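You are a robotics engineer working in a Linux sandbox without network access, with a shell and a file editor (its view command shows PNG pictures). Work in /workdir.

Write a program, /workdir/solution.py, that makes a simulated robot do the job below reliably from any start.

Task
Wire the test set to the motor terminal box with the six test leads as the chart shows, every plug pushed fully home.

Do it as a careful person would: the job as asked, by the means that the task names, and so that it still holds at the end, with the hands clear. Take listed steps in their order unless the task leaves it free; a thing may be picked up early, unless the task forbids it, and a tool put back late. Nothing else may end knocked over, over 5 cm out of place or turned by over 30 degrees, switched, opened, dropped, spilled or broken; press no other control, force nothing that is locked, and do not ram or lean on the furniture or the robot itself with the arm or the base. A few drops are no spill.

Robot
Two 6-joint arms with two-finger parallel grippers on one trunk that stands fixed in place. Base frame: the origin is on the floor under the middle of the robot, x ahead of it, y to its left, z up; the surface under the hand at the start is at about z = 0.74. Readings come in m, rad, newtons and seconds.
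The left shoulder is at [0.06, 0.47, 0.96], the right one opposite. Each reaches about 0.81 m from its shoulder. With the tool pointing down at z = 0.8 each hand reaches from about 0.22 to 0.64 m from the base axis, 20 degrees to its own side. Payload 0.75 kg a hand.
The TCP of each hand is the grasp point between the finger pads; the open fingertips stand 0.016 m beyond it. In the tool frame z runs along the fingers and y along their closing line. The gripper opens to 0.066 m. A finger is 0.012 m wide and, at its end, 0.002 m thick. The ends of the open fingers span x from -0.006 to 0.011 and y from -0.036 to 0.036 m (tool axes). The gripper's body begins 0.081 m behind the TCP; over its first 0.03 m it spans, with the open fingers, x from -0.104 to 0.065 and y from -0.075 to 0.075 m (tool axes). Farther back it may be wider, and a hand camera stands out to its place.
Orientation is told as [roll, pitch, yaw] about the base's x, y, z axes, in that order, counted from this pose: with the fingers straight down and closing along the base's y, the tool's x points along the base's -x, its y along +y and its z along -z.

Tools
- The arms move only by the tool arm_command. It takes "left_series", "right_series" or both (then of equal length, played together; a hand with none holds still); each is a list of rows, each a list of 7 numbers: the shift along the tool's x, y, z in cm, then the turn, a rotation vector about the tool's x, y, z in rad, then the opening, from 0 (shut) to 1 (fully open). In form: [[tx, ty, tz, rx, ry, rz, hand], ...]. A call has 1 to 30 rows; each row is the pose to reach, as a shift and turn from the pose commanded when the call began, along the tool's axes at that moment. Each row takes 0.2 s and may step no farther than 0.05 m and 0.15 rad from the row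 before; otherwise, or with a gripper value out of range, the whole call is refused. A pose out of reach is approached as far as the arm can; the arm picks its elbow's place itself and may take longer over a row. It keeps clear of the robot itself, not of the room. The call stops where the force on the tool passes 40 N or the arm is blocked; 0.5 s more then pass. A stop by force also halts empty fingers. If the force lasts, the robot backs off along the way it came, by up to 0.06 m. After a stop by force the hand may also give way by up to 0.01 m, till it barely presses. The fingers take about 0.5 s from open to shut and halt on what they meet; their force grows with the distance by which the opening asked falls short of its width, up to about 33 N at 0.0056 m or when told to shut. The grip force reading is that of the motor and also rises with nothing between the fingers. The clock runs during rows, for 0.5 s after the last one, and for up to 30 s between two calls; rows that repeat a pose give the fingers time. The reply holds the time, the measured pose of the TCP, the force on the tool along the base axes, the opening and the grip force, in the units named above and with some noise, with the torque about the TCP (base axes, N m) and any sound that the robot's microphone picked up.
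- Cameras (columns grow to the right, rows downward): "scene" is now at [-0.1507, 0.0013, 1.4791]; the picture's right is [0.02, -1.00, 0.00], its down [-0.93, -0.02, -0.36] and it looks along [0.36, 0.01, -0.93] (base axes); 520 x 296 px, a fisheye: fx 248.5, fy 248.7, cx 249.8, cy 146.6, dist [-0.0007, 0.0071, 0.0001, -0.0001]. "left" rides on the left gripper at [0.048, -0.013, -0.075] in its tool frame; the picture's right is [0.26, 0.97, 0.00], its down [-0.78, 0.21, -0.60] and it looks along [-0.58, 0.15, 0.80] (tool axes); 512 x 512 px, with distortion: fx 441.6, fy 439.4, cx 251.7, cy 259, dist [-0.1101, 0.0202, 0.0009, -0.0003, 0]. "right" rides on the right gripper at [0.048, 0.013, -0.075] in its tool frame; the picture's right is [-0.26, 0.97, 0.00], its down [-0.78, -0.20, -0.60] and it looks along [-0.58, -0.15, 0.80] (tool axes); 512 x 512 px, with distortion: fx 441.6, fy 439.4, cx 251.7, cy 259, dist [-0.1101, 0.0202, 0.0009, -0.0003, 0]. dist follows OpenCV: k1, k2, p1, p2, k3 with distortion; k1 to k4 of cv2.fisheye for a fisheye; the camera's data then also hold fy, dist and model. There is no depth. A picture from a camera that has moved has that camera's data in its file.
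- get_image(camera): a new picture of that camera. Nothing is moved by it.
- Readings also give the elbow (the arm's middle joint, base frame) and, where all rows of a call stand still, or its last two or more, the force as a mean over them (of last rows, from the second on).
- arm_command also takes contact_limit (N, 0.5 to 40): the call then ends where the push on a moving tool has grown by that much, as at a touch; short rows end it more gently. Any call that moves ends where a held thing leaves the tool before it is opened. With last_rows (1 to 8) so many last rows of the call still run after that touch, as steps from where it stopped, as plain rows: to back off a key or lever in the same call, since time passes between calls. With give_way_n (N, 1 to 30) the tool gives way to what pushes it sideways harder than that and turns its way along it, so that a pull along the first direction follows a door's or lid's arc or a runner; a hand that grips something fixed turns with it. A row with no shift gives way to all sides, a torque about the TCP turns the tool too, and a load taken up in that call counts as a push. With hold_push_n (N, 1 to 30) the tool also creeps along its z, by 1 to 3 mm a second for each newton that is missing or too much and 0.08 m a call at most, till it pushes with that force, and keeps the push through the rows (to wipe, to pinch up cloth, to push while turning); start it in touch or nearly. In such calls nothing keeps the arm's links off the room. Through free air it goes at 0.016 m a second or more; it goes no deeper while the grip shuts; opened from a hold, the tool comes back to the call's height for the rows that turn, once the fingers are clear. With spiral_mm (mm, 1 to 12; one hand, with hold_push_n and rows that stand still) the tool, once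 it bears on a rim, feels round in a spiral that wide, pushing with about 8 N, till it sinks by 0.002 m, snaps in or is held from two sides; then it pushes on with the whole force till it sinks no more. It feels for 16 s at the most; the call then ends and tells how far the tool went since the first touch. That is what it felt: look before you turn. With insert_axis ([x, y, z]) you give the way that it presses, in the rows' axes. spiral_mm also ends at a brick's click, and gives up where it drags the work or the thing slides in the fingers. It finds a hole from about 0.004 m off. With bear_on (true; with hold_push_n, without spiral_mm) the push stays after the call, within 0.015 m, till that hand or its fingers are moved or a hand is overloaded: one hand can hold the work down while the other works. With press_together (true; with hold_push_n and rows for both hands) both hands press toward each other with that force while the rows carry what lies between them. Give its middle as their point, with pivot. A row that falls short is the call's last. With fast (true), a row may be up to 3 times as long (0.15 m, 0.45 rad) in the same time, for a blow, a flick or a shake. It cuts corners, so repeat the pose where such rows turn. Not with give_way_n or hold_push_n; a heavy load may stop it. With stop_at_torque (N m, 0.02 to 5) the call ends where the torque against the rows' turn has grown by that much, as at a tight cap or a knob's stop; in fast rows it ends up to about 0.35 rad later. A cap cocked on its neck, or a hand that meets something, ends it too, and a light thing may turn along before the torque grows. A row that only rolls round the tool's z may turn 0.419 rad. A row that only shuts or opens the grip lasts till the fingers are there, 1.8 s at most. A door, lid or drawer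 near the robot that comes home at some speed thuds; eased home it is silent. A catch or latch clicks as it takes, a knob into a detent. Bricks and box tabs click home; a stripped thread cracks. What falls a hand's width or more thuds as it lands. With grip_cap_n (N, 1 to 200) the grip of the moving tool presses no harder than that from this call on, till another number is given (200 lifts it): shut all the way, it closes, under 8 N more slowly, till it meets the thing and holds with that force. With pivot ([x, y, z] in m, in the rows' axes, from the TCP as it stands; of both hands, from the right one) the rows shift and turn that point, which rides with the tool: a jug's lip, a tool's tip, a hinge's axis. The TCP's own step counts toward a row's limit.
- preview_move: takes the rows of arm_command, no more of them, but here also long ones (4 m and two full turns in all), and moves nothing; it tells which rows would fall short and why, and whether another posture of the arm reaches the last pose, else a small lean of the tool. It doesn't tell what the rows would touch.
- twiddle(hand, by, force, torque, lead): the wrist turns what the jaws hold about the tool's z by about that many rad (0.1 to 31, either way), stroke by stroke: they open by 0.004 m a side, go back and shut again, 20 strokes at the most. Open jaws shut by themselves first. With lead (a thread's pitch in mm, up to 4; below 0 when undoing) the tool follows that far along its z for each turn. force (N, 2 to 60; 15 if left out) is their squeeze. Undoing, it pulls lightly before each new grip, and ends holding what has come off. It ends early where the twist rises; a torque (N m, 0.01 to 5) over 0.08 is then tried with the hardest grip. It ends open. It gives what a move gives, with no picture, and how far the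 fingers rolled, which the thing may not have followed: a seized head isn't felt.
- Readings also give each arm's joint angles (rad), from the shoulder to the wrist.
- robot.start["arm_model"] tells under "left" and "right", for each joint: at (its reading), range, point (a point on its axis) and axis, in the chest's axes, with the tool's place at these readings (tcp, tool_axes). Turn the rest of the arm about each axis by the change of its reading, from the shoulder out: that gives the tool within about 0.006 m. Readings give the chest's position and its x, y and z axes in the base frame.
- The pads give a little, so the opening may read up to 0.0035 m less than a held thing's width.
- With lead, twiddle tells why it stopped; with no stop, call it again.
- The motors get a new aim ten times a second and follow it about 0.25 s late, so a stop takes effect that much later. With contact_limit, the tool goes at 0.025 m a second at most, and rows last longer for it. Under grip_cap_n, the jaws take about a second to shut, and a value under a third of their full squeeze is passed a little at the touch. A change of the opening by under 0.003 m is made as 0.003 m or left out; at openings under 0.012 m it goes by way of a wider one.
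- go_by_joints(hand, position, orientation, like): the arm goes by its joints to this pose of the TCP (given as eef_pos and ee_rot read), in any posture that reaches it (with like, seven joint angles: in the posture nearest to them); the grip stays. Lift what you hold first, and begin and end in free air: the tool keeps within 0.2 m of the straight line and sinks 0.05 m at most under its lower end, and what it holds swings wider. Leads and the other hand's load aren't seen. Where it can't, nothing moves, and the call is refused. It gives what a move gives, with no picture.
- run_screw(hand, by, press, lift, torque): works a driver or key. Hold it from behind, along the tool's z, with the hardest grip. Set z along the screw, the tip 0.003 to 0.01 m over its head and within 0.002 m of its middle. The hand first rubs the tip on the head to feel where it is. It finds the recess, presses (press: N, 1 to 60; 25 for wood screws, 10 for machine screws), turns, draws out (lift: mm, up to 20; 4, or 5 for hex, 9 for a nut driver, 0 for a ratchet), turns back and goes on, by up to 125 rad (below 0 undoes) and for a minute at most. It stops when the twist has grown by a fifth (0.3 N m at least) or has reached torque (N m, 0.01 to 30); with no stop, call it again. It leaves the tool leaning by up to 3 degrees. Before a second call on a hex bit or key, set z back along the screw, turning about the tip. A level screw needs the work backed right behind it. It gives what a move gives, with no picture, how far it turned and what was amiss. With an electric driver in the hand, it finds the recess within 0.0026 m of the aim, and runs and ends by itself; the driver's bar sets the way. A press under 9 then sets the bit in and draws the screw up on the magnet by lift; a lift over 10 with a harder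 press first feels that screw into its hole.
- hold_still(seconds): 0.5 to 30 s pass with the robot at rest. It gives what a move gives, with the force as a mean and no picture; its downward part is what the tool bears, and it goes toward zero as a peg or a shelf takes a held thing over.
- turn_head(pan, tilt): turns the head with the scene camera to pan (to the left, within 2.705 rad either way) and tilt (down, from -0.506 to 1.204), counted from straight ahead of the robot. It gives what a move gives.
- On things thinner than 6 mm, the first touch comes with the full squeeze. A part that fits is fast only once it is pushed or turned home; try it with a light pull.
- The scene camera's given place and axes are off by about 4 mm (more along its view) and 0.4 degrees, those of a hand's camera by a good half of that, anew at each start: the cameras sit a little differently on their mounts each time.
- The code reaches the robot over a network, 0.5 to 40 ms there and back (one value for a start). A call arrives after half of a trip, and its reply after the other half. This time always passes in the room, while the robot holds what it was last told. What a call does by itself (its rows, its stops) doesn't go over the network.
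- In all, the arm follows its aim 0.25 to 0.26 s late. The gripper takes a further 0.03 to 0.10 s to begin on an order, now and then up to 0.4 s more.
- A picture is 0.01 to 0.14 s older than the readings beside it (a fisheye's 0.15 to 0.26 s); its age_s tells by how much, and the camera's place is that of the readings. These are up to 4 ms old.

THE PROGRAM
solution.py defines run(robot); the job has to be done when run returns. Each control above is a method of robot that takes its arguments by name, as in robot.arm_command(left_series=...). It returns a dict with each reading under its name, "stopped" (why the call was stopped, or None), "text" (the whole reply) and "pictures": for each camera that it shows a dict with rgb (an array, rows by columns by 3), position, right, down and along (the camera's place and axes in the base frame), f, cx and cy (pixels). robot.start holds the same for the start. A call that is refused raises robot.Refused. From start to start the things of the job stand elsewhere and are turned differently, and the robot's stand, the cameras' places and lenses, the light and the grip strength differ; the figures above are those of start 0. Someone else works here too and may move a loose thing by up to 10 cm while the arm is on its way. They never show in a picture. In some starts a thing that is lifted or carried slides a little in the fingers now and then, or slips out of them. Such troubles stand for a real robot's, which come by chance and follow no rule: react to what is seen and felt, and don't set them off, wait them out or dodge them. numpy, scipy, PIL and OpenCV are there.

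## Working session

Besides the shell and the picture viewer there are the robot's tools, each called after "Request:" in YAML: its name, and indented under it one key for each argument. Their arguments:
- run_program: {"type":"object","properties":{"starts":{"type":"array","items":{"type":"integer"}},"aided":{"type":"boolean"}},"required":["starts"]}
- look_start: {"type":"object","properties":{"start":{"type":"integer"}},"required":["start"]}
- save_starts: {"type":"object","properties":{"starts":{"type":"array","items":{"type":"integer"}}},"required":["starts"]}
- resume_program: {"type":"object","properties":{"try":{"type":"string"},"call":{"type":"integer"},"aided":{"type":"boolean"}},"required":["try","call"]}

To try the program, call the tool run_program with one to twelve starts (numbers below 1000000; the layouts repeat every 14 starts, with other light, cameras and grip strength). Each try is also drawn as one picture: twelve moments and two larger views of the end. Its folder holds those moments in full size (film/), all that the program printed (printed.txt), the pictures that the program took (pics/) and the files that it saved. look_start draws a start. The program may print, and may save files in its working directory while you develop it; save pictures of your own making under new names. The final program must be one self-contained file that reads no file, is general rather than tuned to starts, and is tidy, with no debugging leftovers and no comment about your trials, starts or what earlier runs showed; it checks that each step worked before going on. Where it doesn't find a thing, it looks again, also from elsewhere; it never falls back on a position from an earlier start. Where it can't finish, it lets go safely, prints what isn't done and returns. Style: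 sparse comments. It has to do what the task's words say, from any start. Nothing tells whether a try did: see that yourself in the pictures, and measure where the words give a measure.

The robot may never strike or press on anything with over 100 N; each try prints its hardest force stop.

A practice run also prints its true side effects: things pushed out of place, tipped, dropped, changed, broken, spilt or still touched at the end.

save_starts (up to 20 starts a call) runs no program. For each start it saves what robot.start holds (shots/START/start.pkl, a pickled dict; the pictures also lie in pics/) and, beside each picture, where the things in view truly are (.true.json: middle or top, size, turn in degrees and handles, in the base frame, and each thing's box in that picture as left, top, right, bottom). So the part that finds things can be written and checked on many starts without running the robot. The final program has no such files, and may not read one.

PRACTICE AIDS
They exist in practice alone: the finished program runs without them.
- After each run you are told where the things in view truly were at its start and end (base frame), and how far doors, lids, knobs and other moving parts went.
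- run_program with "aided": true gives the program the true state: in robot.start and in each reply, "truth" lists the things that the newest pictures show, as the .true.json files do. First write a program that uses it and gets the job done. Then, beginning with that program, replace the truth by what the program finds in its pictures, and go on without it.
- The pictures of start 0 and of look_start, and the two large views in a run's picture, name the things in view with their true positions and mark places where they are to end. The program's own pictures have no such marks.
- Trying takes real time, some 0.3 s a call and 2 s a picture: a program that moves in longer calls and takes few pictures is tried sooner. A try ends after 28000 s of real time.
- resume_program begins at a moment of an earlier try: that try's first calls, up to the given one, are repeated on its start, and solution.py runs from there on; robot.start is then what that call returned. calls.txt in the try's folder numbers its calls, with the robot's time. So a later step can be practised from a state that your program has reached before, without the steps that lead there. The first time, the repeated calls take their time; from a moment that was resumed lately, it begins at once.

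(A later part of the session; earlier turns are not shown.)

```bash
cd /workdir; python dev/ov.py 018 51 | cut -c900-2000; cat dev/lg.sh; dev/lg.sh 018_start51 895 952 | cut -c1-230 | head -70
```

```text
ngers> BLUr STOP@1173 STOP@1175 STOP@1177 ~12.9 STOP@1191 STOP@1193 STOP@1195 STOP@1197 ~12.7 STOP@1208 STOP@1229 STOP@1231 ~12.1 STOP@1259 STOP@1261 STOP@1263 STOP@1265 ~11.1 c17.3 c17.1 c17.1 c17.5 c14.8/18.7/16.4 c17.1 c16.9 c16.3 c17.2 c11.2/11.3/11.4 =16.3 c16./16./16.2 c16.8 HOME11 c17.2 c17.2 c17.1 c17.4 c15.2/15.6/16.3 c17.3 c16.9 c16.2/16.3/16.3 c17.3 c16.2/16./16.3 c16./16./16.1 c16.8 HOME12

#!/bin/bash
# lg.sh run lo hi [exclude]
awk -F'[][]' -v a=$2 -v b=$3 '$2>=a && $2<=b' runs/$1*/log.txt | grep -v "held\|track\|creep\|cand${4:+\\|$4}" | sed 's/stops so far[^a-z]*\(, the hardest at [0-9]* N\)\?//g; s/ lag \[[^]]*\]//; s/  */ /g' | cut -c1-${W:-165}
[895] mv right [398.5 58.1 790.7] q [0.87, 0.98, 0.96, 0.54, 0.91, -1.19] F [-7.3 -9.1 1.6] op 0.0241 
[896] refit [0.2762 0.9231 0.8 ] [1. 1. 1.] 0.5021
[896] hover [386.8 83.4 748.2] 92.4 0.005382
[897] mv right [388.9 67.2 768.4] q [0.92, 0.97, 1.07, 0.51, 0.72, -0.98] F [ 8.5 9.4 -4.9] op 0.0242 
[898] refit [0.8 0. 1. ] [0.7 0. 1. ] 0.879
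[898] hover [382.1 89.2 749.3] 97.54 0.007482
[899] mv right [385. 75.7 776.4] q [0.92, 0.99, 1.01, 0.52, 0.78, -1.05] F [-6.4 -9.2 2.7] op 0.0241 
[900] refit [0.8 0. 1. ] [0.8 0. 1. ] 0.8288
[900] hover [377.6 87.4 751. ] 95.72 0.004833
[901] mv right [382.2 71.4 774.5] q [0.93, 0.97, 1.05, 0.5, 0.75, -1.01] F [ 8.1 9.5 -4.2] op 0.0242 
[902] refit [0.8 0. 1. ] [0.7 0. 1. ] 0.8245
[902] hover [374.1 84.5 752. ] 94.97 0.004574
[903] mv right [378.9 69.4 778.2] q [0.93, 0.94, 1.1, 0.52, 0.72, -1.02] F [ 8.7 9.4 -3.8] op 0.0243 
[904] refit [0.9545 0. 0.5 ] [0.7 0. 1. ] 0.8165
[904] hover [369.8 91.1 749. ] 100.3 0.007918
[905] mv right [374. 79.1 778.2] q [0.93, 0.98, 1.01, 0.53, 0.8, -1.09] F [-4.6 -7.8 2.7] op 0.0244 
[906] mv right [377.4 84.6 760.4] q [0.94, 1.04, 0.96, 0.53, 0.79, -1.08] F [-4.1 -9.4 4.1] op 0.0245 
[906] landed [ 6.8 -2. 0.1]
[907] mv right [377.8 84.7 758.5] q [0.94, 1.05, 0.96, 0.52, 0.79, -1.07] F [-3.4 -9.4 4.7] op 0.0245 
[907] landed [ 7.2 -2. -1.9]
[908] mv right [379.1 83.6 758.8] q [0.94, 1.05, 0.96, 0.52, 0.79, -1.07] F [-0.4 -1.9 -0.2] op 0.0243 
[909] mv right [384.3 82. 759.4] q [0.93, 1.05, 0.95, 0.52, 0.79, -1.07] F [ 4.2 3.7 -1.1] op 0.0134 
[910] mv right [398.3 35.3 813.9] q [0.86, 0.82, 1.21, 0.57, 0.76, -1.18] F [14.5 16.5 -4.8] op 0.014 
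[911] fouled 0.02564
[912] mv right [411.5 29.2 849.7] q [0.84, 0.74, 1.25, 0.56, 0.74, -1.16] F [ 6.6 9.8 -5. ] op 0.0179 stopped in row 4 (right hand): the force on the tool passed its
[912] !! setback the right hand met something
[913] mv right [415. 23.4 849.2] q [0.8, 0.73, 1.3, 0.73, 0.72, -1.34] F [ 4.8 10.6 -6. ] op 0.0175 stopped in row 4 (right hand): the force on the tool passed its l
[914] mv right [416.7 25.2 850. ] q [0.8, 0.74, 1.3, 0.73, 0.7, -1.34] F [ 1.3 3.6 -3.8] op 0.0247 
[915] mv right [416. 24. 853.4] q [0.8, 0.72, 1.31, 0.72, 0.7, -1.34] F [ 0.5 4.6 -5. ] op 0.0279 stopped in row 3 (right hand): the force on the tool passed its lim
[916] mv right [414.8 24.6 855. ] q [0.81, 0.72, 1.31, 0.71, 0.7, -1.32] F [ 1.7 6.6 -6.5] op 0.0282 stopped in row 3 (right hand): the force on the tool passed its 
[917] mv right [415.5 23.7 855.8] q [0.81, 0.71, 1.33, 0.72, 0.68, -1.33] F [ 2.5 7.7 -7.4] op 0.028 stopped in row 3 (right hand): the force on the tool passed its 
[918] mv right [412.4 23.9 857.5] q [0.81, 0.7, 1.35, 0.74, 0.67, -1.34] F [ 3.1 9.8 -5.9] op 0.0388 stopped in row 2 (right hand): the force on the tool passed its 
[919] mv right [411.1 23.8 855.6] q [0.81, 0.69, 1.36, 0.75, 0.65, -1.35] F [ 2.7 7.9 -6.1] op 0.0387 stopped in row 2 (right hand): the force on the tool passed its
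[920] mv right [413.1 23.8 855.2] q [0.82, 0.69, 1.37, 0.74, 0.63, -1.34] F [ 5.1 9.6 -7.7] op 0.0283 stopped in row 3 (right hand): the force on the tool passed its
[921] mv right [412.3 24.4 854.7] q [0.82, 0.69, 1.37, 0.74, 0.62, -1.34] F [ 4.4 10.2 -7.6] op 0.0284 stopped in row 3 (right hand): the force on the tool passed it
[922] mv right [409.1 24.8 854.3] q [0.82, 0.68, 1.39, 0.75, 0.6, -1.34] F [ 6.4 10.8 -8.3] op 0.0296 stopped in row 3 (right hand): the force on the tool passed its
[923] mv right [410.5 23.9 854.4] q [0.83, 0.68, 1.4, 0.74, 0.59, -1.34] F [ 6.6 11.5 -8.1] op 0.029 stopped in row 3 (right hand): the force on the tool passed its 
[924] mv right [407.2 24.8 853.2] q [0.83, 0.68, 1.41, 0.76, 0.57, -1.35] F [ 5.9 12.1 -7.6] op 0.0319 stopped in row 3 (right hand): the force on the tool passed it
[925] mv right [410.3 23.9 853.7] q [0.83, 0.67, 1.43, 0.77, 0.55, -1.36] F [ 7. 11.7 -8.4] op 0.0287 stopped in row 3 (right hand): the force on the tool passed its
[926] mv right [409.2 24.3 854.2] q [0.84, 0.66, 1.44, 0.77, 0.53, -1.35] F [ 7.1 12.9 -10.1] op 0.0282 stopped in row 3 (right hand): the force on the tool passed i
[927] mv right [406.2 25.3 853.3] q [0.84, 0.66, 1.45, 0.77, 0.51, -1.35] F [ 7.6 14.3 -9.3] op 0.0309 stopped in row 3 (right hand): the force on the tool passed it
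[928] mv right [408.9 24.4 853. ] q [0.84, 0.66, 1.46, 0.78, 0.49, -1.35] F [ 7.3 13.9 -8.8] op 0.0287 stopped in row 3 (right hand): the force on the tool passed it
[929] mv right [409. 24.8 853.1] q [0.84, 0.65, 1.47, 0.8, 0.48, -1.37] F [ 7.3 13.9 -8.4] op 0.0279 stopped in row 3 (right hand): the force on the tool passed its 
[930] mv right [407.6 25.4 853.3] q [0.85, 0.65, 1.48, 0.8, 0.46, -1.37] F [ 7.1 13.1 -9.5] op 0.0283 stopped in row 3 (right hand): the force on the tool passed its
[931] mv right [407.7 24.9 851.9] q [0.85, 0.65, 1.49, 0.8, 0.44, -1.36] F [ 6.8 14.9 -8.1] op 0.0286 stopped in row 3 (right hand): the force on the tool passed its
[932] mv right [405.5 26. 852.4] q [0.86, 0.64, 1.5, 0.8, 0.43, -1.37] F [ 8.7 15. -8.6] op 0.0287 stopped in row 3 (right hand): the force on the tool passed its li
[933] mv right [407.6 24.9 852.6] q [0.86, 0.64, 1.51, 0.82, 0.41, -1.37] F [ 8.5 14.1 -9. ] op 0.0286 stopped in row 3 (right hand): the force on the tool passed it
[934] mv right [406.7 24.9 852.4] q [0.86, 0.64, 1.52, 0.83, 0.39, -1.39] F [ 9.1 13.6 -9.4] op 0.0279 stopped in row 3 (right hand): the force on the tool passed it
[935] mv right [403.7 26.2 851.8] q [0.87, 0.63, 1.53, 0.84, 0.38, -1.4] F [10.5 16.2 -9.6] op 0.0289 stopped in row 3 (right hand): the force on the tool passed its
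[936] mv right [406.5 24.8 852.2] q [0.87, 0.63, 1.54, 0.86, 0.36, -1.41] F [ 10.1 15.4 -10.3] op 0.0284 stopped in row 3 (right hand): the force on the tool passed 
[937] mv right [401.9 25.9 850.6] q [0.88, 0.63, 1.55, 0.87, 0.34, -1.41] F [ 8.2 14.3 -8.4] op 0.0387 stopped in row 3 (right hand): the force on the tool passed it
[938] mv right [405.4 25.2 851.4] q [0.87, 0.63, 1.55, 0.85, 0.32, -1.4] F [ 9.6 16.8 -8.9] op 0.0286 stopped in row 3 (right hand): the force on the tool passed its
[939] mv right [405.4 25.4 851.5] q [0.88, 0.62, 1.56, 0.85, 0.31, -1.39] F [ 10.7 16.4 -10.2] op 0.0272 stopped in row 3 (right hand): the force on the tool passed 
[940] mv right [404.3 25.5 850.7] q [0.88, 0.62, 1.57, 0.85, 0.29, -1.39] F [ 10.6 14.9 -10.1] op 0.029 stopped in row 3 (right hand): the force on the tool passed i
[941] mv right [404.5 25.8 850.3] q [0.89, 0.62, 1.57, 0.86, 0.28, -1.39] F [ 10.6 15.6 -10.6] op 0.0277 stopped in row 3 (right hand): the force on the tool passed 
[942] mv right [404. 25.8 850.3] q [0.89, 0.62, 1.59, 0.88, 0.25, -1.41] F [11. 15.5 -9.7] op 0.0273 stopped in row 3 (right hand): the force on the tool passed its 
[943] mv right [401.4 27. 850.1] q [0.9, 0.61, 1.59, 0.89, 0.24, -1.42] F [ 12. 17.2 -10.5] op 0.0282 stopped in row 3 (right hand): the force on the tool passed its
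[944] mv right [404.5 25.2 850.5] q [0.9, 0.61, 1.6, 0.9, 0.22, -1.43] F [ 12.6 17.2 -11.6] op 0.0253 stopped in row 3 (right hand): the force on the tool passed its
[945] mv right [404.4 25.2 849.7] q [0.9, 0.61, 1.6, 0.89, 0.21, -1.42] F [ 11.5 16.2 -10.5] op 0.0274 stopped in row 3 (right hand): the force on the tool passed it
[946] mv right [403.9 25.2 850.1] q [0.91, 0.61, 1.61, 0.89, 0.19, -1.43] F [ 11.9 16.9 -10.5] op 0.026 stopped in row 3 (right hand): the force on the tool passed i
[947] mv right [404. 25.5 849.8] q [0.91, 0.61, 1.61, 0.9, 0.18, -1.44] F [ 12.6 16.8 -11.8] op 0.0259 stopped in row 3 (right hand): the force on the tool passed it
[947] !! setback a blue plug was not found
[948] mv right [401.4 17.7 848.6] q [0.9, 0.59, 1.65, 0.94, 0.18, -1.48] F [-3.2 -5. 3.7] op 0.0243 stopped in row 3 (right hand): the force on the tool passed its l
[949] mv right [387.1 -2. 869.1] q [0.9, 0.49, 1.75, 0.91, 0.2, -1.45] F [ 1.9 3.9 -2.8] op 0.0243 
[950] mv right [ 275.9 -316.7 979.6] q [0.8, -0.45, 2.32, -0.27, 1.02, 0.92] F [4.1 2.6 0.8] op 0.066 
[951] mv right [ 246.2 -396. 1051.4] q [0.56, -0.76, 2.27, -0.17, 1.31, 0.59] F [-0.8 0.6 -3.4] op 0.066 
[952] mv left [463.8 131.1 887.5] q [0.7, 0.66, 1.15, 0.04, 1.28, 0.43] F [-6.8 5.9 -0.2] op 0.0659 
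```

```bash
cd /workdir; cat src/d_arm.py
```

```text
# ---------------------------------------------------------------- arms

class Arm:
    """One arm. Poses given to it are true ones: it allows for its joints' offsets, droop and friction."""

    JOINTS = [0, 1, 3, 4, 5, 6]
    FRICTION = np.array([0.0065, 0.013, 0.008, 0.002, 0.002, 0.003])
    STIFFNESS = np.array([90.0, 200.0, 240.0, 70.0, 110.0, 50.0])

    def __init__(self, robot, name):
        self.robot, self.name, self.side = robot, name, SIDE[name]
        start = robot.start
        model, chest = start["arm_model"][name], pose(start["chest position"], np.array(start["chest axes"]).T)
        self.zero = np.array(model["at"])[self.JOINTS]
        self.limits = np.array(model["range"])[self.JOINTS]
        self.points = apply(chest, model["point"])[self.JOINTS]
        self.axes = np.array(model["axis"])[self.JOINTS] @ chest[:3, :3].T
        self.axes /= np.linalg.norm(self.axes, axis=1, keepdims=True)
        self.home = chest @ pose(model["tcp"], Rotation.from_matrix(np.array(model["tool_axes"]).T).as_matrix())
        self.offset = np.zeros(6)
        self.offsets = []
        self.trim = np.zeros((2, 6))
        self.snapped = False
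        self.read(start)
        self.told_mount = self.mount = inv(self.reading) @ View(start["pictures"][name]).told
        self.grip = min(1.0, self.opening / JAW)
        self.resync()

    def forward(self, q):
        """Tool pose, Jacobian and joint positions."""
        T, axes, points = np.eye(4), [], []
        for axis, point, angle in zip(self.axes, self.points, q - self.zero):
            axes.append(T[:3, :3] @ axis)
            points.append(T[:3, :3] @ point + T[:3, 3])
            R = turn(axis * angle)
            T = T @ pose(point - R @ point, R)
        T, axes, points = T @ self.home, np.array(axes), np.array(points)
        return T, np.vstack([np.cross(axes, T[:3, 3] - points).T, axes.T]), points

    def inverse(self, T, q):
        q = np.array(q, float)
        for _ in range(40):
            now, J, _ = self.forward(q)
            miss = gap(now, T)
            if np.abs(miss).max() < 2e-6:
                break
            step = np.linalg.solve(J.T @ J + 1e-6 * np.eye(6), J.T @ miss)
            q += step / max(1, np.abs(step).max() / 0.3)
        return q, np.abs(miss).max() < 1e-3

    def posture(self, T, elbow=0.6):
        """Joint angles for a tool pose, if it is within easy reach and clear of the wrist's dead point."""
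        wrist = apply(T @ inv(self.home), self.points[4]) - self.points[1]
        longest = np.linalg.norm(np.diff(self.points[[1, 2, 4]], axis=0), axis=1).sum()
        if np.linalg.norm(wrist) > longest:
            return None
        swing = -self.side * np.arctan2(wrist[1], wrist[0])
        heading = self.side * np.arctan2(-T[0, 1], T[1, 1])
        for roll in (0, 2 * np.pi):
            twist = wrap(swing + heading)
            q, solved = self.inverse(T, (swing, 0.3, 1.6, 0, 1.0, twist - roll * np.sign(twist)))
            inside = (q > self.limits[:, 0] + 0.08).all() and (q < self.limits[:, 1] - 0.08).all()
            if solved and inside and q[2] > elbow and abs(q[3]) < 1.6 and q[4] > 0.22:
                return q
        return None

    def drawn_in(self, tool):
        """This pose, moved towards the shoulder as far as it takes to be within easy reach."""
        way = (self.points[1] - tool[:3, 3]) * (1, 1, 0)
        poses = (shifted(tool, way / np.linalg.norm(way) * distance) for distance in np.arange(0, 0.11, 0.02))
        return next((T for T in poses if self.posture(T, 0.5) is not None), tool)

    def droop(self, q):
        """How far the aim must lead each joint to bear the arm's weight."""
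        T, _, points = self.forward(q)
        out = np.cross(self.axes[0] * np.sign(self.axes[0, 2]), turn(self.axes[0] * (q[0] - self.zero[0])) @ self.axes[1]) * -1
        elbow, wrist, tool = ((p - points[1]) @ out for p in (points[2], points[4], T[:3, 3]))
        return np.array([0, -0.012 * elbow - 0.028 * wrist - 0.008 * tool, -0.022 * (wrist - elbow) - 0.006 * (tool - elbow), 0, 0, 0])

    def read(self, reply):
        name = self.name
        self.reading = pose(reply[name + "_eef_pos"], Rotation.from_euler("xyz", reply[name + "_ee_rot"]).as_matrix() @ DOWN)
        joints = np.array(reply[name + "_joint angles"])[self.JOINTS]
        self.q, solved = self.inverse(self.reading, joints)
        if not solved or np.abs(self.q - joints).max() > 0.05:
            self.q = joints
        self.opening = reply[name + "_opening"]
        self.force = np.array(reply.get(name + "_mean force", reply[name + "_ft_force"]))

    def resync(self):
        self.aim = self.forward(self.q + self.droop(self.q))[0]

    @property
    def tool(self):
        return self.forward(self.q + self.offset)[0]

    def look(self):
        reply = self.robot.get_image(camera=self.name)
        self.listen(reply)
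        view = View(reply["pictures"][self.name])
        self.reading = view.told @ inv(self.told_mount)
        q, solved = self.inverse(self.reading, self.q)
        if solved and np.abs(q - self.q).max() < 0.05:
            self.q = q
        view.pose = self.tool @ self.mount
        hide_fingers(view, self.mount, self.opening)
        dbg_view(self, view)
        return view

    def correct(self, view, camera):
        """Take a camera pose that was measured in a picture as the true one."""
        view.pose = camera
        for _ in range(3):
            T, J, _ = self.forward(self.q + self.offset)
            J = J * np.r_[1, 1, 1, 0.1, 0.1, 0.1][:, None]
            miss = gap(T, camera @ inv(self.mount)) * np.r_[1, 1, 1, 0.1, 0.1, 0.1]
            self.offset += np.linalg.solve(J.T @ J + 1e-6 * np.eye(6), J.T @ miss - 1e-6 * self.offset)
        if not self.offsets or np.abs(self.q - self.offsets[-1][0]).max() > 0.25:
            self.offsets.append((self.q, self.offset.copy()))

    def expect(self, tool):
        """Take the joint offsets that were measured in postures like this pose's."""
        q = self.posture(tool, 0.35)
        if self.offsets and q is not None:
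            postures, offsets = map(np.array, zip(*self.offsets))
            weights = np.exp(-(((postures - q) * (1, 1, 1, 0.5, 0.5, 0.3)) ** 2).sum(1) / 0.18) + 0.01
            self.offset = weights @ offsets / weights.sum()

    def send(self, aims, grip=None):
        """Play commanded poses as rows; tells whether the arm was stopped or fell short."""
        self.grip = self.grip if grip is None else grip
        for first in range(0, len(aims), 30):
            batch = [inv(self.aim) @ T for T in aims[first:first + 30]]
            rows = [[*(100 * T[:3, 3]).tolist(), *turn_of(T).tolist(), float(self.grip)] for T in batch]
            try:
                reply = self.robot.arm_command(**{self.name + "_series": rows})
            except self.robot.Refused as refusal:
                raise Setback(f"a move was refused: {refusal}")
            self.aim = tidy(self.aim @ batch[-1])
            self.read(reply)
            self.listen(reply)
            dbg_move(self, reply)
            if reply["stopped"] or "out of reach" in reply["text"]:
                self.resync()
                return True
        return False

    def listen(self, reply):
        self.snapped |= any(line.startswith("heard") and "snap" in line for line in reply["text"].splitlines())

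    def lead(self, q, way):
        """The aim's lead on each joint that just slides it the given way (-1, 0 or 1)."""
        edges = self.droop(q) + self.trim + np.outer((-1, 1), self.FRICTION)
        return edges.mean(0) + way * (edges[1] - edges[0]) / 2

    def route(self, goals, step=0.04):
        """True joint angles along straight lines through these tool poses, or None."""
        path = [self.q + self.offset]
        for goal in goals:
            first, last = path[-1], self.posture(goal, 0.35)
            start = self.forward(first)[0]
            if last is None:
                last, solved = self.inverse(goal, first)
                if not solved or np.abs(last - first).max() > 0.8:
                    return None
            count = int(max(np.linalg.norm(goal[:3, 3] - start[:3, 3]) / step, np.abs(last - first).max() / 0.15)) + 1
            for share in np.arange(1, count + 1) / count:
                seed = first + share * (last - first)
                q, solved = self.inverse(pose(blend(start, goal, share)[:3, 3], self.forward(seed)[0][:3, :3]), seed)
                path.append(q if solved and np.abs(q - seed).max() < 0.8 else seed)
        return path

    def move(self, *goals, grip=None, step=0.04, rest=2, learn=True):
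        path = self.route(goals, step)
        if path is None:
            raise Setback(f"the {self.name} hand cannot reach {goals[-1][:3, 3].round(2)}")
        joints = np.array(path) - self.offset
        aims = [self.forward(q + self.lead(q, np.clip((q - before) / 0.002, -1, 1)))[0] for before, q in zip(joints, joints[1:])]
        if self.send(self.spaced(aims) + aims[-1:] * rest, grip):
            raise Setback(f"the {self.name} hand met something")
        if learn:
            self.learn_friction(joints[-2], joints[-1])

    def creep(self, goal, push=(0, 0, 0), learn=True):
        """A short, exact step that also bears on something with the given force at the pads."""
        q, solved = self.inverse(goal, self.q + self.offset)
        if not solved:
            raise Setback(f"the {self.name} hand cannot reach {goal[:3, 3].round(2)}")
        before, q = self.q, q - self.offset
        strain = self.forward(q)[1].T @ np.r_[push, np.cross(goal[:3, :3] @ PAD, push)] / self.STIFFNESS
        aim = self.forward(q + self.lead(q, np.clip((q - before) / 0.001, -1, 1)) + strain)[0]
        stopped = self.send(self.spaced([blend(self.aim, aim, 0.5), aim]) + [aim] * 2)
        dbg("creep", (q - before) * 1e3, (q - self.q) * 1e3)
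        if learn and not stopped:
            self.learn_friction(before, q, 0.6)
        return stopped

    def spaced(self, aims):
        rows = [self.aim]
        for T in aims:
            d, first = gap(rows[-1], T), rows[-1]
            count = int(max(np.linalg.norm(d[:3]) / 0.048, np.linalg.norm(d[3:]) / 0.14)) + 1
            rows += [blend(first, T, (k + 1) / count) for k in range(count)]
        return rows[1:]

    def learn_friction(self, before, wanted, gain=0.5):
        slid = wanted - before
        for j in np.flatnonzero((np.abs(slid) > 0.001) & (np.abs(wanted - self.q).max() < 0.05)):
            change = gain * np.clip(wanted[j] - self.q[j], -0.01, 0.01)
            self.trim[:, j] += 0.3 * change
            self.trim[int(slid[j] > 0), j] += 0.7 * change
        self.trim = self.trim.clip(-0.04, 0.04)

    def set_grip(self, width, rest=2):
        self.send([self.aim] * rest, min(1.0, width / JAW))

    def aimed_at(self, target, distance, lean, yaw, through=(0, 0, 0.016)):
        """The tool pose that shows the target at this distance, in line with a point of the tool."""
        eye = self.mount[:3, 3]
        ray = (through - eye) / np.linalg.norm(through - eye)
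        R = tool_axes(lean, yaw)
        return pose(target - R @ (eye + distance * ray), R)
```

```bash
cd /workdir; cat dev/show.py | head -30; ls runs/018_start51/pics | sed -n 1,3p; ls runs/018_start51/pics | awk -F_ '$1>=880 && $1<=955' | grep png | tr '\n' ' '; dev/lg.sh 018_start51 880 894 | cut -c1-200
```

```text
exec(open('/workdir/dev/runlib.py').read())
import sys
# show.py run n,n,n [cols sc [x0,y0,x1,y1]]
a=sys.argv; R=Run(a[1]); ns=[]
for p in a[2].split(','):
    if '-' in p:
        lo,hi=map(int,p.split('-')); ns+=[n for n in R.files if lo<=n<=hi]
    else: ns.append(min(R.files,key=lambda n:abs(n-int(p)-0.1)))
show(R,ns,int(a[3]) if len(a)>3 else 4,float(a[4]) if len(a)>4 else 0.7,list(map(int,a[5].split(','))) if len(a)>5 else None)
000_left.json
000_left.png
000_right.json
881_right.png 883_right.png 886_right.png 890_right.png 892_right.png 894_right.png 901_right.png 903_right.png 905_right.png 907_right.png 909_right.png 911_right.png 913_right.png 915_right.png 918_right.png 920_right.png 922_right.png 924_right.png 926_right.png 929_right.png 935_left.png 937_left.png 939_left.png 941_left.png 943_left.png 945_left.png 947_left.png 949_left.png 951_left.png 954_right.png [880] mv left [352.2 295.8 916.7] q [0.53, 0.04, 2.02, 0.04, 1.04, -0.19] F [ 4.2 -3.1 -0.1] op 0.0659 
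[881] plugs blue [([370.0, 171.0], 83, 0.95)]
[882] mv left [338.9 219.2 943. ] q [0.73, 0.11, 1.84, 0.04, 1.15, 0.45] F [-4.2 4.3 -1.1] op 0.0659 
[883] plugs blue [([370.0, 171.0], 83, 0.95)]
[884] mv left [339.5 359.6 943. ] q [0.37, -0.13, 2.12, 0.04, 1.1, 0.1] F [ 5.2 -2.6 -0. ] op 0.0659 
[885] plugs blue [([370.0, 171.0], 83, 0.95)]
[886] mv left [237.8 289.1 943.4] q [0.79, -0.28, 2.27, 0.04, 1.11, 0.52] F [ 4.6 -3.1 -0.3] op 0.0659 
[887] plugs blue [([370.0, 171.0], 83, 0.95)]
[888] mv left [439. 289.5 943. ] q [0.44, 0.25, 1.64, 0.04, 1.21, 0.17] F [-6. 2.4 -1.3] op 0.0659 
[889] plugs blue [([370.0, 171.0], 83, 0.95)]
[890] mv left [238.1 148.5 944.4] q [1.06, 0.08, 1.87, 0.04, 1.15, 0.79] F [-2.2 4.3 -1.1] op 0.0659 
[891] plugs blue [([370.0, 171.0], 83, 0.95), ([392.0, 82.0], 104, 0.89)]
[892] mv left [270.4 -18.8 946.2] q [1.16, 0.65, 0.98, 0.04, 1.47, 0.88] F [-3.7 9.3 -1.4] op 0.0659 
[893] == lay blue right [0.392 0.082] 104 to [ 0.33 -0.02] -20 0.283
[894] mv left [ 248. 400.6 1052.1] q [0.52, -0.78, 2.3, -0.13, 1.27, 0.52] F [ 2.3 -2.6 2.6] op 0.0659 
```

```bash
cd /workdir; python dev/show.py 018_start51 891,896,898,902,904,911 3 0.8
```

```text
(no output)
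```

View /workdir/dev/v.png

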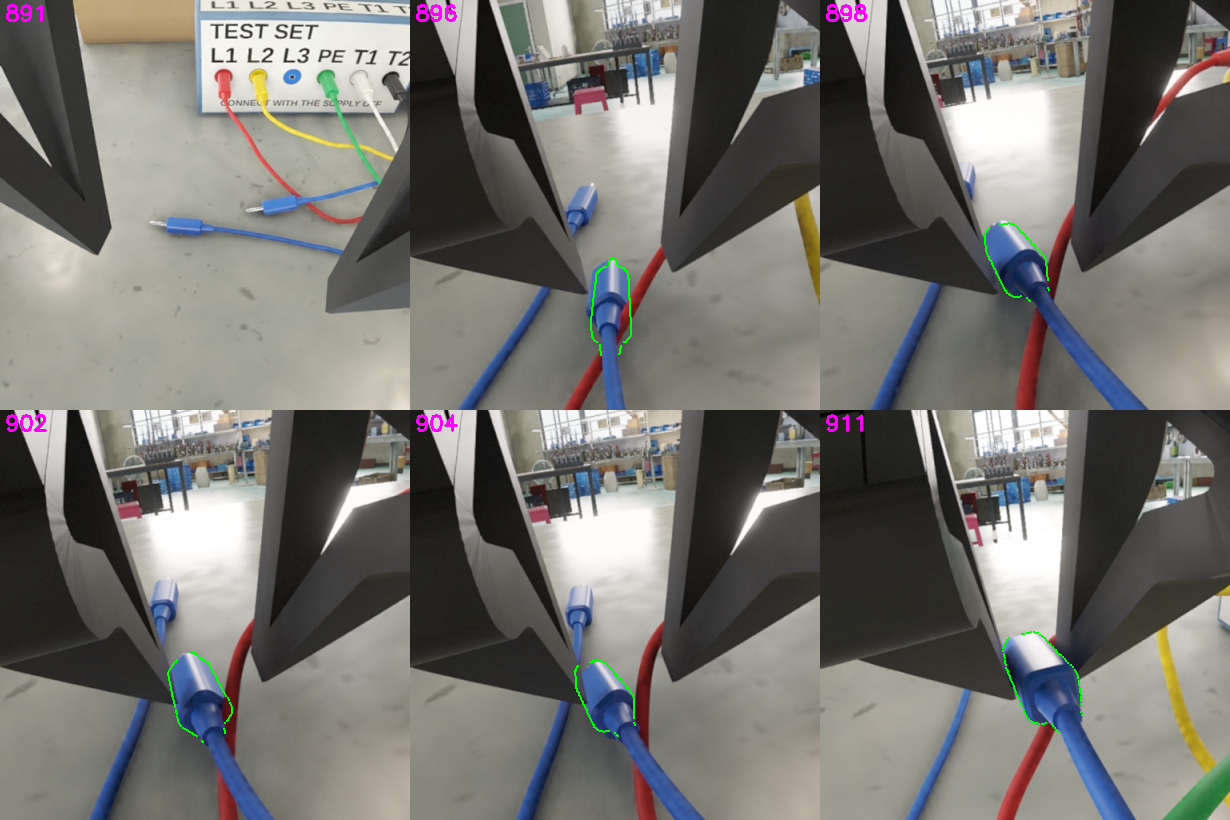

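```bash
cd /workdir; W=150 dev/lg.sh 018_start51 560 606 | cut -c1-150 | grep -v "tip\|seat \[" | head -70
```

```text
[560] mv left [510. 95.2 814.1] q [0.77, 0.81, 1.17, -0.25, 0.9, 0.91] F [-29.4 8.4 -0.6] op 0.0118 
[561] push 22 14.31 [-29.4 8.4 -0.6]
[562] mv left [514.8 95.3 815.3] q [0.76, 0.82, 1.14, -0.24, 0.91, 0.9] F [-25.3 4.3 -1.2] op 0.0117 
[563] push 25 19.23 [-25.3 4.3 -1.2]
[564] mv left [516.7 95.7 816.1] q [0.76, 0.82, 1.15, -0.25, 0.9, 0.91] F [-21. -1.4 -6.4] op 0.0118 
[565] push 28 21.56 [-21. -1.4 -6.4]
[566] mv left [516.3 93.7 815.5] q [0.76, 0.82, 1.14, -0.25, 0.91, 0.91] F [-1. -0.2 -1.7] op 0.0117 
[567] mv left [516.3 94.4 815.3] q [0.76, 0.83, 1.14, -0.25, 0.91, 0.91] F [-1.9 1.6 -1.2] op 0.0237 
[568] == seated yellow (0, 1) False 0.01266
[569] mv left [516.9 95.8 815.9] q [0.76, 0.82, 1.14, -0.25, 0.91, 0.91] F [ 0.2 -0.74 -0.37] op 0.0116 
[570] mv left [517.3 96.1 815.7] q [0.76, 0.83, 1.13, -0.24, 0.92, 0.89] F [-16. 7.5 1.9] op 0.0116 
[571] push 7 12.36 [-16. 7.5 1.9]
[572] mv left [517.2 95.5 815.8] q [0.76, 0.83, 1.13, -0.24, 0.92, 0.9] F [-25.4 10.4 2.3] op 0.0116 
[573] push 13 12.73 [-25.4 10.4 2.3]
[574] mv left [517.9 95. 816.4] q [0.76, 0.83, 1.12, -0.24, 0.92, 0.9] F [-26.9 10.1 1.1] op 0.0116 
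[575] push 18 13.3 [-26.9 10.1 1.1]
[577] push 22 18.82 [-26.5 5.3 2.5]
[578] mv left [523.6 96.7 820. ] q [0.75, 0.83, 1.11, -0.24, 0.92, 0.88] F [-32.6 8.9 -3.3] op 0 
[579] push 25 18.71 [-32.6 8.9 -3.3]
[580] mv left [523.1 95.2 820.3] q [0.75, 0.83, 1.11, -0.24, 0.92, 0.88] F [-34.1 8.1 -2.3] op 0 
[581] push 28 18.69 [-34.1 8.1 -2.3]
[582] mv left [521.9 93.4 820. ] q [0.76, 0.84, 1.1, -0.24, 0.93, 0.89] F [-36.4 7.9 -3.3] op 0 stopped in row 4 (left hand): the arm was blocked (han
[583] push 31 18.74 [-36.4 7.9 -3.3]
[584] mv left [523.1 94.6 819.4] q [0.76, 0.84, 1.1, -0.24, 0.93, 0.89] F [-35.8 9. -3.8] op 0 stopped in row 6 (left hand): the force on the tool pas
[585] push 34 18.79 [-35.8 9. -3.8]
[586] mv left [522.8 94.8 819.5] q [0.76, 0.84, 1.1, -0.24, 0.93, 0.89] F [-0.67 -0.54 0.63] op 0 
[587] mv left [522.5 94.5 819.5] q [0.75, 0.84, 1.1, -0.24, 0.93, 0.88] F [-0.83 -0.47 -0.54] op 0.024 
[588] == seated yellow (0, 1) False 0.01215
[589] mv left [519.5 98.7 827.2] q [0.82, 0.73, 1.37, -0.64, 0.68, 1.27] F [-6.1 6. 1.8] op 0.02 
[591] mv left [520.1 97.1 825.4] q [0.82, 0.74, 1.36, -0.64, 0.69, 1.27] F [-11.2 7.9 5.5] op 0.0191 
[591] comb [-0.3 1.8 18.9] [-11.2 7.9 5.5]
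[593] mv left [519.5 91.8 815.8] q [0.83, 0.76, 1.35, -0.67, 0.67, 1.3] F [-9. 5.5 8. ] op 0.0203 
[593] comb [-1.1 -3.5 9.3] [-9. 5.5 8. ]
[595] mv left [519.6 92. 802.5] q [0.83, 0.79, 1.36, -0.69, 0.64, 1.33] F [-7.1 0.6 10.1] op 0.0201 
[595] comb [-0.9 -3.2 -4. ] [-7.1 0.6 10.1]
[597] mv left [519.6 94. 786.5] q [0.82, 0.82, 1.36, -0.71, 0.62, 1.35] F [-9.1 4.9 7.7] op 0.02 
[597] comb [ -0.9 -1.2 -19.9] [-9.1 4.9 7.7]
[599] mv left [519.8 95.2 784.9] q [0.82, 0.82, 1.36, -0.71, 0.62, 1.35] F [-3. -1.1 4.1] op 0.0201 
[599] comb [ -0.7 0. -21.6] [-3. -1.1 4.1]
[600] mv left [521.5 96.6 818.2] q [0.75, 0.83, 1.12, -0.24, 0.92, 0.89] F [-10.5 8. 0.6] op 0.02 
[602] mv left [522.9 96.3 818.5] q [0.75, 0.83, 1.11, -0.24, 0.92, 0.88] F [-4.5 3.3 1.7] op 0.0202 
[603] mv left [521.4 92.9 820.6] q [0.76, 0.83, 1.1, -0.23, 0.93, 0.87] F [-7.9 6.8 1.4] op 0 
[604] mv left [522.8 91.9 820.8] q [0.76, 0.84, 1.1, -0.23, 0.92, 0.88] F [-0.6 -0. 1.7] op 0.024 
[604] !! setback the fingers did not close on the seated yellow plug
[605] mv left [505.5 95.2 869.6] q [0.77, 0.72, 1.15, -0.22, 0.99, 0.87] F [ 2.4 -3. -2.9] op 0.024 
[606] mv left [280.6 320.5 981.4] q [0.77, -0.46, 2.33, -0.23, 0.98, 0.87] F [ 2.4 -4.2 0.6] op 0.0657 
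```

```bash
cd /workdir; python dev/show.py 018_start51 552,566,588,592,596,602,1160,1181,1204,1214,1240,1268 4 0.62
```

```text
(no output)
```

View /workdir/dev/v.png

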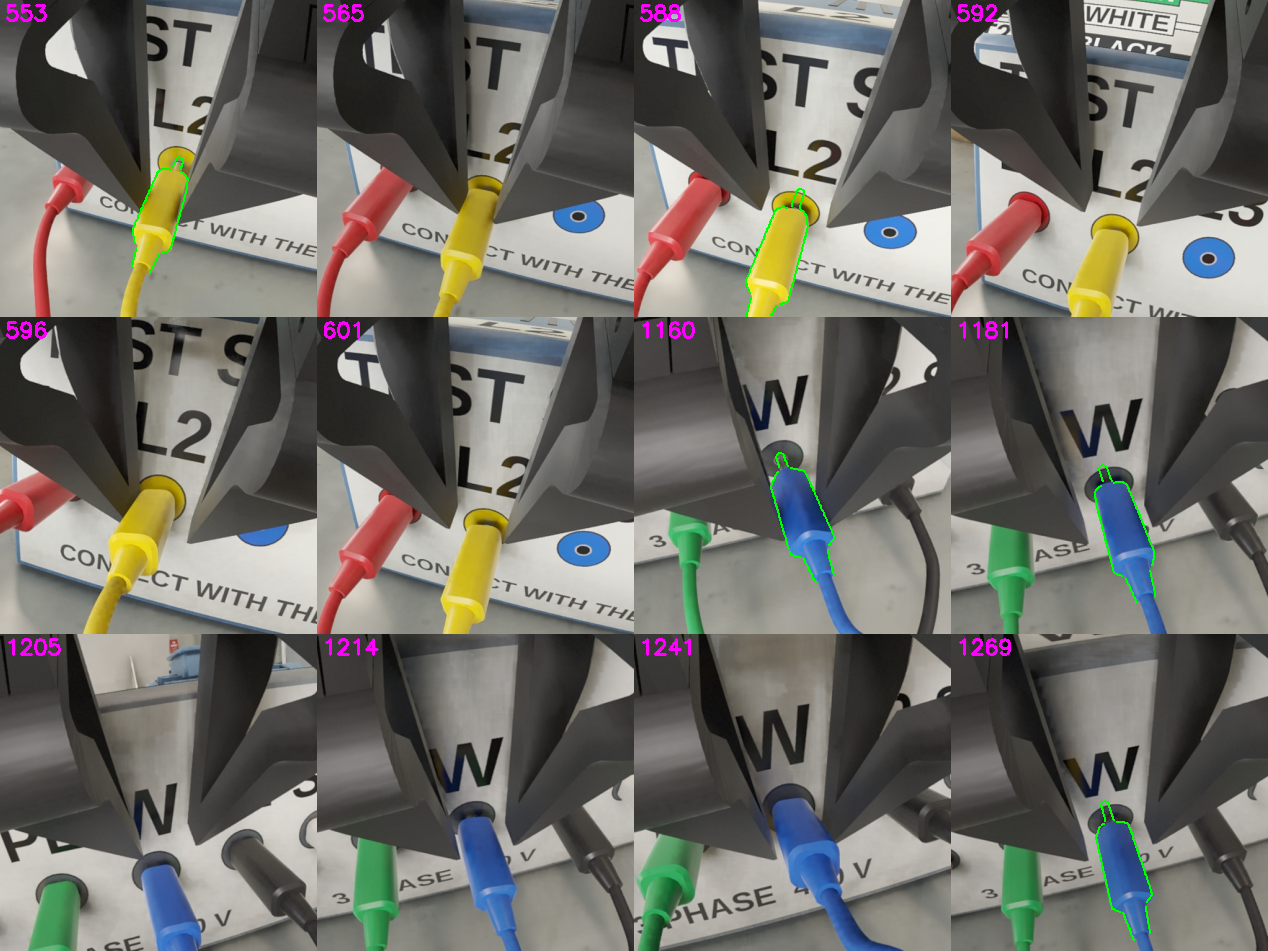

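```bash
cd /workdir; sed -n 1,171p src/a_head.py
```

```text
"""Wire the test set to the motor terminal box as the hook-up chart shows."""
import contextlib
import copy
import functools
import itertools

import cv2
import numpy as np
from scipy import ndimage as ndi
from scipy.optimize import least_squares, linear_sum_assignment
from scipy.spatial.transform import Rotation

TABLE = 0.74
SIDE = {"left": 1, "right": -1}
JAW = 0.066

# Panel frame: origin mid socket row, x into the box, y to the left, z up.
SOCKET_STEP, SOCKET_HEIGHT, RING = 0.038, 0.055, 0.010
FACE_HALF, FACE_TOP, FACE_BOTTOM = 0.119, 0.064, 0.049
BOX_HALF, BOX_HEIGHT, BOX_DEPTH = 0.125, 0.125, 0.125

# Plug frame: origin mid body, x towards the pin, z up.
BODY_HALF, BODY_RADIUS, PIN_END, PIN_RADIUS, BOOT_END = 0.016, 0.0064, 0.033, 0.0017, -0.0285
HOME = PIN_END - BODY_HALF

rad = np.radians


class Setback(Exception):
    """A step did not work out; the job may try it another way."""


class Impasse(Setback):
    """Trying again at once would not help."""


# ---------------------------------------------------------------- geometry

def pose(position=(0, 0, 0), rotation=None):
    T = np.eye(4)
    T[:3, 3] = position
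    if rotation is not None:
        T[:3, :3] = rotation
    return T


def tidy(T):
    return pose(T[:3, 3], Rotation.from_matrix(T[:3, :3]).as_matrix())


def inv(T):
    return pose(-T[:3, :3].T @ T[:3, 3], T[:3, :3].T)


def apply(T, points):
    return np.asarray(points, float) @ T[:3, :3].T + T[:3, 3]


def turn(vector):
    return cv2.Rodrigues(np.array(vector, float))[0]


def turn_of(R):
    return Rotation.from_matrix(R[:3, :3]).as_rotvec()


def nudge(x):
    return pose(x[:3], turn(x[3:6]))


def gap(A, B):
    """Shift and turn from pose A to pose B, in the outer axes."""
    return np.r_[B[:3, 3] - A[:3, 3], turn_of(B[:3, :3] @ A[:3, :3].T)]


def blend(A, B, share):
    d = gap(A, B) * share
    return pose(A[:3, 3] + d[:3], turn(d[3:]) @ A[:3, :3])


def shifted(T, shift):
    return pose(T[:3, 3] + shift, T[:3, :3])


def flat(x, y, z, yaw):
    return pose((x, y, z), turn((0, 0, yaw)))


def yaw_of(T):
    return np.arctan2(T[1, 0], T[0, 0])


def wrap(angle):
    return (angle + np.pi) % (2 * np.pi) - np.pi


DOWN = np.diag([-1.0, 1.0, -1.0])


def tool_axes(lean, yaw=0.0, roll=0.0):
    """Fingers down, then leaning so that they point ahead, then rolled and yawed."""
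    return turn((0, 0, yaw)) @ turn((roll, 0, 0)) @ turn((0, -lean, 0)) @ DOWN


# ---------------------------------------------------------------- pictures

class View:
    """A picture with its lens and the camera's pose."""

    def __init__(self, data):
        self.rgb = np.asarray(data["rgb"])[..., :3].astype(np.float32)
        axes = np.array([data["right"], data["down"], data["along"]], float).T
        self.told = pose(data["position"], Rotation.from_matrix(axes).as_matrix())
        self.pose = self.told
        self.K = np.array([[data["f"], 0, data["cx"]], [0, data.get("fy", data["f"]), data["cy"]], [0, 0, 1.0]])
        self.dist = np.array(data.get("dist", np.zeros(5)), float)
        self.fisheye = data.get("model") == "fisheye"
        self.free = np.ones(self.rgb.shape[:2], np.float32)

    def lens(self, X):
        depth = np.maximum(X[..., 2], 1e-3)
        x, y, k = X[..., 0] / depth, X[..., 1] / depth, self.dist
        r2 = x * x + y * y
        if self.fisheye:
            r = np.sqrt(r2) + 1e-9
            t = np.arctan(r)
            g = t * np.polyval([k[3], k[2], k[1], k[0], 1], t * t) / r
            u, v = x * g, y * g
        else:
            g = np.polyval([k[4], k[1], k[0], 1], np.minimum(r2, 2))
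            u = x * g + 2 * k[2] * x * y + k[3] * np.minimum(r2 + 2 * x * x, 6)
            v = y * g + 2 * k[3] * x * y + k[2] * np.minimum(r2 + 2 * y * y, 6)
        return np.stack([u * self.K[0, 0] + self.K[0, 2], v * self.K[1, 1] + self.K[1, 2]], -1)

    def pixels(self, points):
        return self.lens(apply(inv(self.pose), points))

    def rays(self, uv):
        n = cv2.undistortPointsIter(np.asarray(uv, float).reshape(-1, 1, 2), self.K, self.dist, None, None, (3, 20, 1e-6))
        return np.c_[n.reshape(-1, 2), np.ones(len(n))]


def sample(image, uv):
    uv = np.clip(uv, -1e4, 1e4).astype(np.float32)
    if uv.ndim == 2:
        return sample(image, uv[None])[0]
    return cv2.remap(image, uv[..., 0], uv[..., 1], cv2.INTER_LINEAR)


def blur(image, sigma):
    return cv2.GaussianBlur(image, (0, 0), sigma)


def correlate(image, template, mask=None):
    score = cv2.matchTemplate(image, template, cv2.TM_CCOEFF_NORMED, mask=mask)
    score[~np.isfinite(score) | (np.abs(score) > 1.01)] = 0
    return score


def peak_offset(before, at, after):
    return np.clip(0.5 * (before - after) / np.minimum(before - 2 * at + after, -1e-9), -1, 1)


def peak(score):
    """Column, row and height of the highest value, to a fraction of a cell."""
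    r, c = np.unravel_index(score.argmax(), score.shape)
    dc = peak_offset(*score[r, c - 1:c + 2]) if 0 < c < score.shape[1] - 1 else 0
    dr = peak_offset(*score[r - 1:r + 2, c]) if 0 < r < score.shape[0] - 1 else 0
    return c + dc, r + dr, score[r, c]
```

```bash
cd /workdir; sed -n 1,40p src/e_plug.py; cat src/f_room.py
```

```text
# ---------------------------------------------------------------- plugs

HUES = {"red": (0.82, -0.43, -0.38), "yellow": (0.46, 0.36, -0.82), "green": (-0.69, 0.72, -0.03), "blue": (-0.63, -0.13, 0.77)}
COLOURS = [*HUES, "white", "black"]
LYING = TABLE + BODY_RADIUS


def lathe(*rings, square=0.0):
    """Corners of a solid along x; each ring is (x, radius), and `square` flattens its four sides."""
    angle = (np.arange(16) + 0.5) * np.pi / 8
    round_part = np.c_[np.cos(angle), np.sin(angle)]
    return np.vstack([np.c_[np.full(16, x), (r - square) * round_part / np.cos(np.pi / 16) + square * np.sign(round_part)] for x, r in rings])


BODY = lathe((-BODY_HALF, 0.0054), (0.001 - BODY_HALF, BODY_RADIUS), (BODY_HALF - 0.001, BODY_RADIUS), (BODY_HALF, 0.0054), square=0.00225)
PIN = lathe((BODY_HALF, PIN_RADIUS), (PIN_END - 0.0013, PIN_RADIUS), (PIN_END, 0.0009))
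BOOT = lathe((-BODY_HALF, 0.00415), (BOOT_END, 0.0025))


def tones(view):
    """The picture in log colours, with the bench's colour as zero."""
    if not hasattr(view, "tones"):
        image = np.log(view.rgb + 10)
        uv = np.mgrid[8:image.shape[1]:16, 8:image.shape[0]:16].reshape(2, -1).T
        rays = view.rays(uv) @ view.pose[:3, :3].T
        hits = view.pose[:3, 3] + rays * (TABLE - view.pose[2, 3]) / np.minimum(rays[:, 2:], -1e-3)
        free = sample(view.free, uv) > 0.5
        bench = free & (hits[:, 0] > 0.25) & (hits[:, 0] < 0.52)
        view.tones = image - np.median(sample(image, uv)[bench if bench.sum() > 40 else free], 0)
    return view.tones


def share_of(colour, image):
    """How much of this colour each of these tones has; the bench and other colours have none."""
    chroma = image - image.mean(-1, keepdims=True)
    strength = np.linalg.norm(chroma, axis=-1) + 1e-6
    if colour in HUES:
        return strength * np.exp(8 * (chroma @ np.float32(HUES[colour]) / strength - 1))
    return (image.mean(-1) * (1 if colour == "white" else -1)).clip(-0.4, 0.9) * np.exp(-(strength / 0.22) ** 2)

# ---------------------------------------------------------------- clearances and grips

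def block(*spans):
    return np.array(list(itertools.product(*(np.linspace(a, b, int(abs(b - a) / 0.018) + 2) for a, b in spans))))


PALM = np.array([[(-0.018, 0.018), (-0.07, 0.07), (-0.09, -0.066)],
                 [(-0.104, -0.05), (-0.025, 0.025), (-0.125, -0.083)],
                 [(0.036, 0.065), (-0.03, 0.03), (-0.095, -0.062)],
                 [(-0.03, 0.03), (-0.04, 0.04), (-0.22, -0.1)]])
HAND = np.vstack([block(*spans) for spans in PALM])
SPINE = np.c_[np.linspace(BOOT_END, BODY_HALF, 6), np.zeros((6, 2))]
CABLE = 0.39
PAD = np.array([0.0017, 0, 0.012])
NARROW = 0.024
BEAM_FRONT, BEAM_TOP = 0.192, 0.842


@functools.lru_cache(64)
def finger_points(opening):
    return np.vstack([finger_corners(side, opening, -0.03) for side in (1, -1)]
                     + [block((-0.024, 0.03), (side * opening / 2, side * (opening / 2 + 0.024)), (-0.04, -0.064)) for side in (1, -1)])


def box_distance(boxes, points):
    least = np.inf
    for box in boxes:
        inside = apply(inv(box), points) - (BOX_DEPTH / 2, 0, BOX_HEIGHT / 2 - SOCKET_HEIGHT)
        beyond = np.abs(inside) - (BOX_DEPTH / 2, BOX_HALF, BOX_HEIGHT / 2)
        distance = np.linalg.norm(beyond.clip(0), axis=1) + beyond.max(1).clip(max=0)
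        least = min(least, distance.min(), BOX_DEPTH / 2 + 0.05 - inside[:, 0].max())
    return least


def hand_distance(tool, opening, points):
    local = apply(inv(tool), points)
    x, y, up = local[:, 0], np.abs(local[:, 1]), 0.0165 - local[:, 2]
    fingers = np.max([x - 0.0069 - 0.195 * up, 0.93 * (-x - 0.0036 - 0.39 * up), 0.91 * (y - opening / 2 - 0.0012 - 0.46 * up), -up, up - 0.085], 0)
    return min(fingers.min(), (np.abs(local[:, None] - PALM.mean(2)) - np.ptp(PALM, axis=2) / 2).max(2).min())


def grip_on_bench(lean, along=0.0, backwards=False, roll=0.0):
    """The tool in the frame of a lying plug, with the lower fingertip on the bench."""
    R = tool_axes(lean, np.pi * backwards, roll)
    tips = np.vstack([finger_corners(side, NARROW)[:4] for side in (1, -1)])
    height = -(tips @ R.T)[:, 2].min() - BODY_RADIUS
    pad = R @ PAD
    return pose((along - pad[0], -pad[1] + (height + pad[2]) * R[1, 2] / R[2, 2], height), R)


def level(T):
    return flat(*T[:3, 3], yaw_of(T))


def upright(grip):
    """A tool pose in a plug's frame, rolled about the pin till the fingers close level."""
    return tidy(nudge([0, 0, 0, -np.arctan2(grip[2, 1], grip[1, 1]), 0, 0]) @ grip)


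def backed(tool, distance):
    return tool @ pose((0, 0, -distance))


def lifted(tool, height, back=0.0):
    """At least this high, and so much nearer to the robot."""
    return shifted(tool, (-back, 0, max(0, height - tool[2, 3])))


def cable_needed(plug, other):
    ends = [apply(T, [(BOOT_END, 0, 0), (BOOT_END - 0.025, 0, 0)]) for T in (plug, other)]
    return 0.05 + np.linalg.norm(ends[0][1] - ends[1][1])


def hairpin(plug, other):
    """How sharply the cable has to turn round behind this plug, from 0 to 4."""
    way = apply(inv(plug), apply(other, SPINE[0])) - SPINE[0]
    return (1 + way[0] / np.linalg.norm(way)) ** 2 * np.clip((cable_needed(plug, other) - 0.2) / 0.15, 0, 1)


def slung(first, second):
    """Points along a lead that is plugged in at these two places."""
    ends = [apply(T, SPINE[0]) for T in (first, second)]
    half, angle = (ends[1] - ends[0]) / 2, np.linspace(0, np.pi, 40)[:, None]
    depth = np.sqrt(max(2 * (CABLE / np.pi) ** 2 - half @ half, 0))
    return np.vstack([apply(first, SPINE), apply(second, SPINE), ends[0] + half * (1 - np.cos(angle)) - first[:3, 0] * depth * np.sin(angle)])


def cover(plug, lead):
    """Above 0 where a plugged-in lead would be in the way of taking this plug."""
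    room = np.where(np.arange(len(lead)) < 2 * len(SPINE), 0.042, 0.022)
    return max(0, (1 - np.linalg.norm(lead[:, :2] - plug[:2, 3], axis=1) / room).max())


def clutter_map(view, boxes, centre, size):
    """A function that tells how much lies on the bench around given places (1 where unseen)."""
    image, valid, grid = bench_map(view, boxes, centre, size)
    levels = (image * 60 + 128).clip(0, 255).astype(np.uint8)
    odd = np.abs(levels.astype(np.float32) - cv2.medianBlur(levels, 31)).max(2) / 60
    clutter = blur(np.where(valid, ((odd - 0.1) / 0.15).clip(0, 1), 0.3).astype(np.float32), 2)
    return lambda points: sample(clutter - 0.3, (points[:, 1::-1] - grid[0, 0, 1::-1]) / 0.001) + 0.3
```

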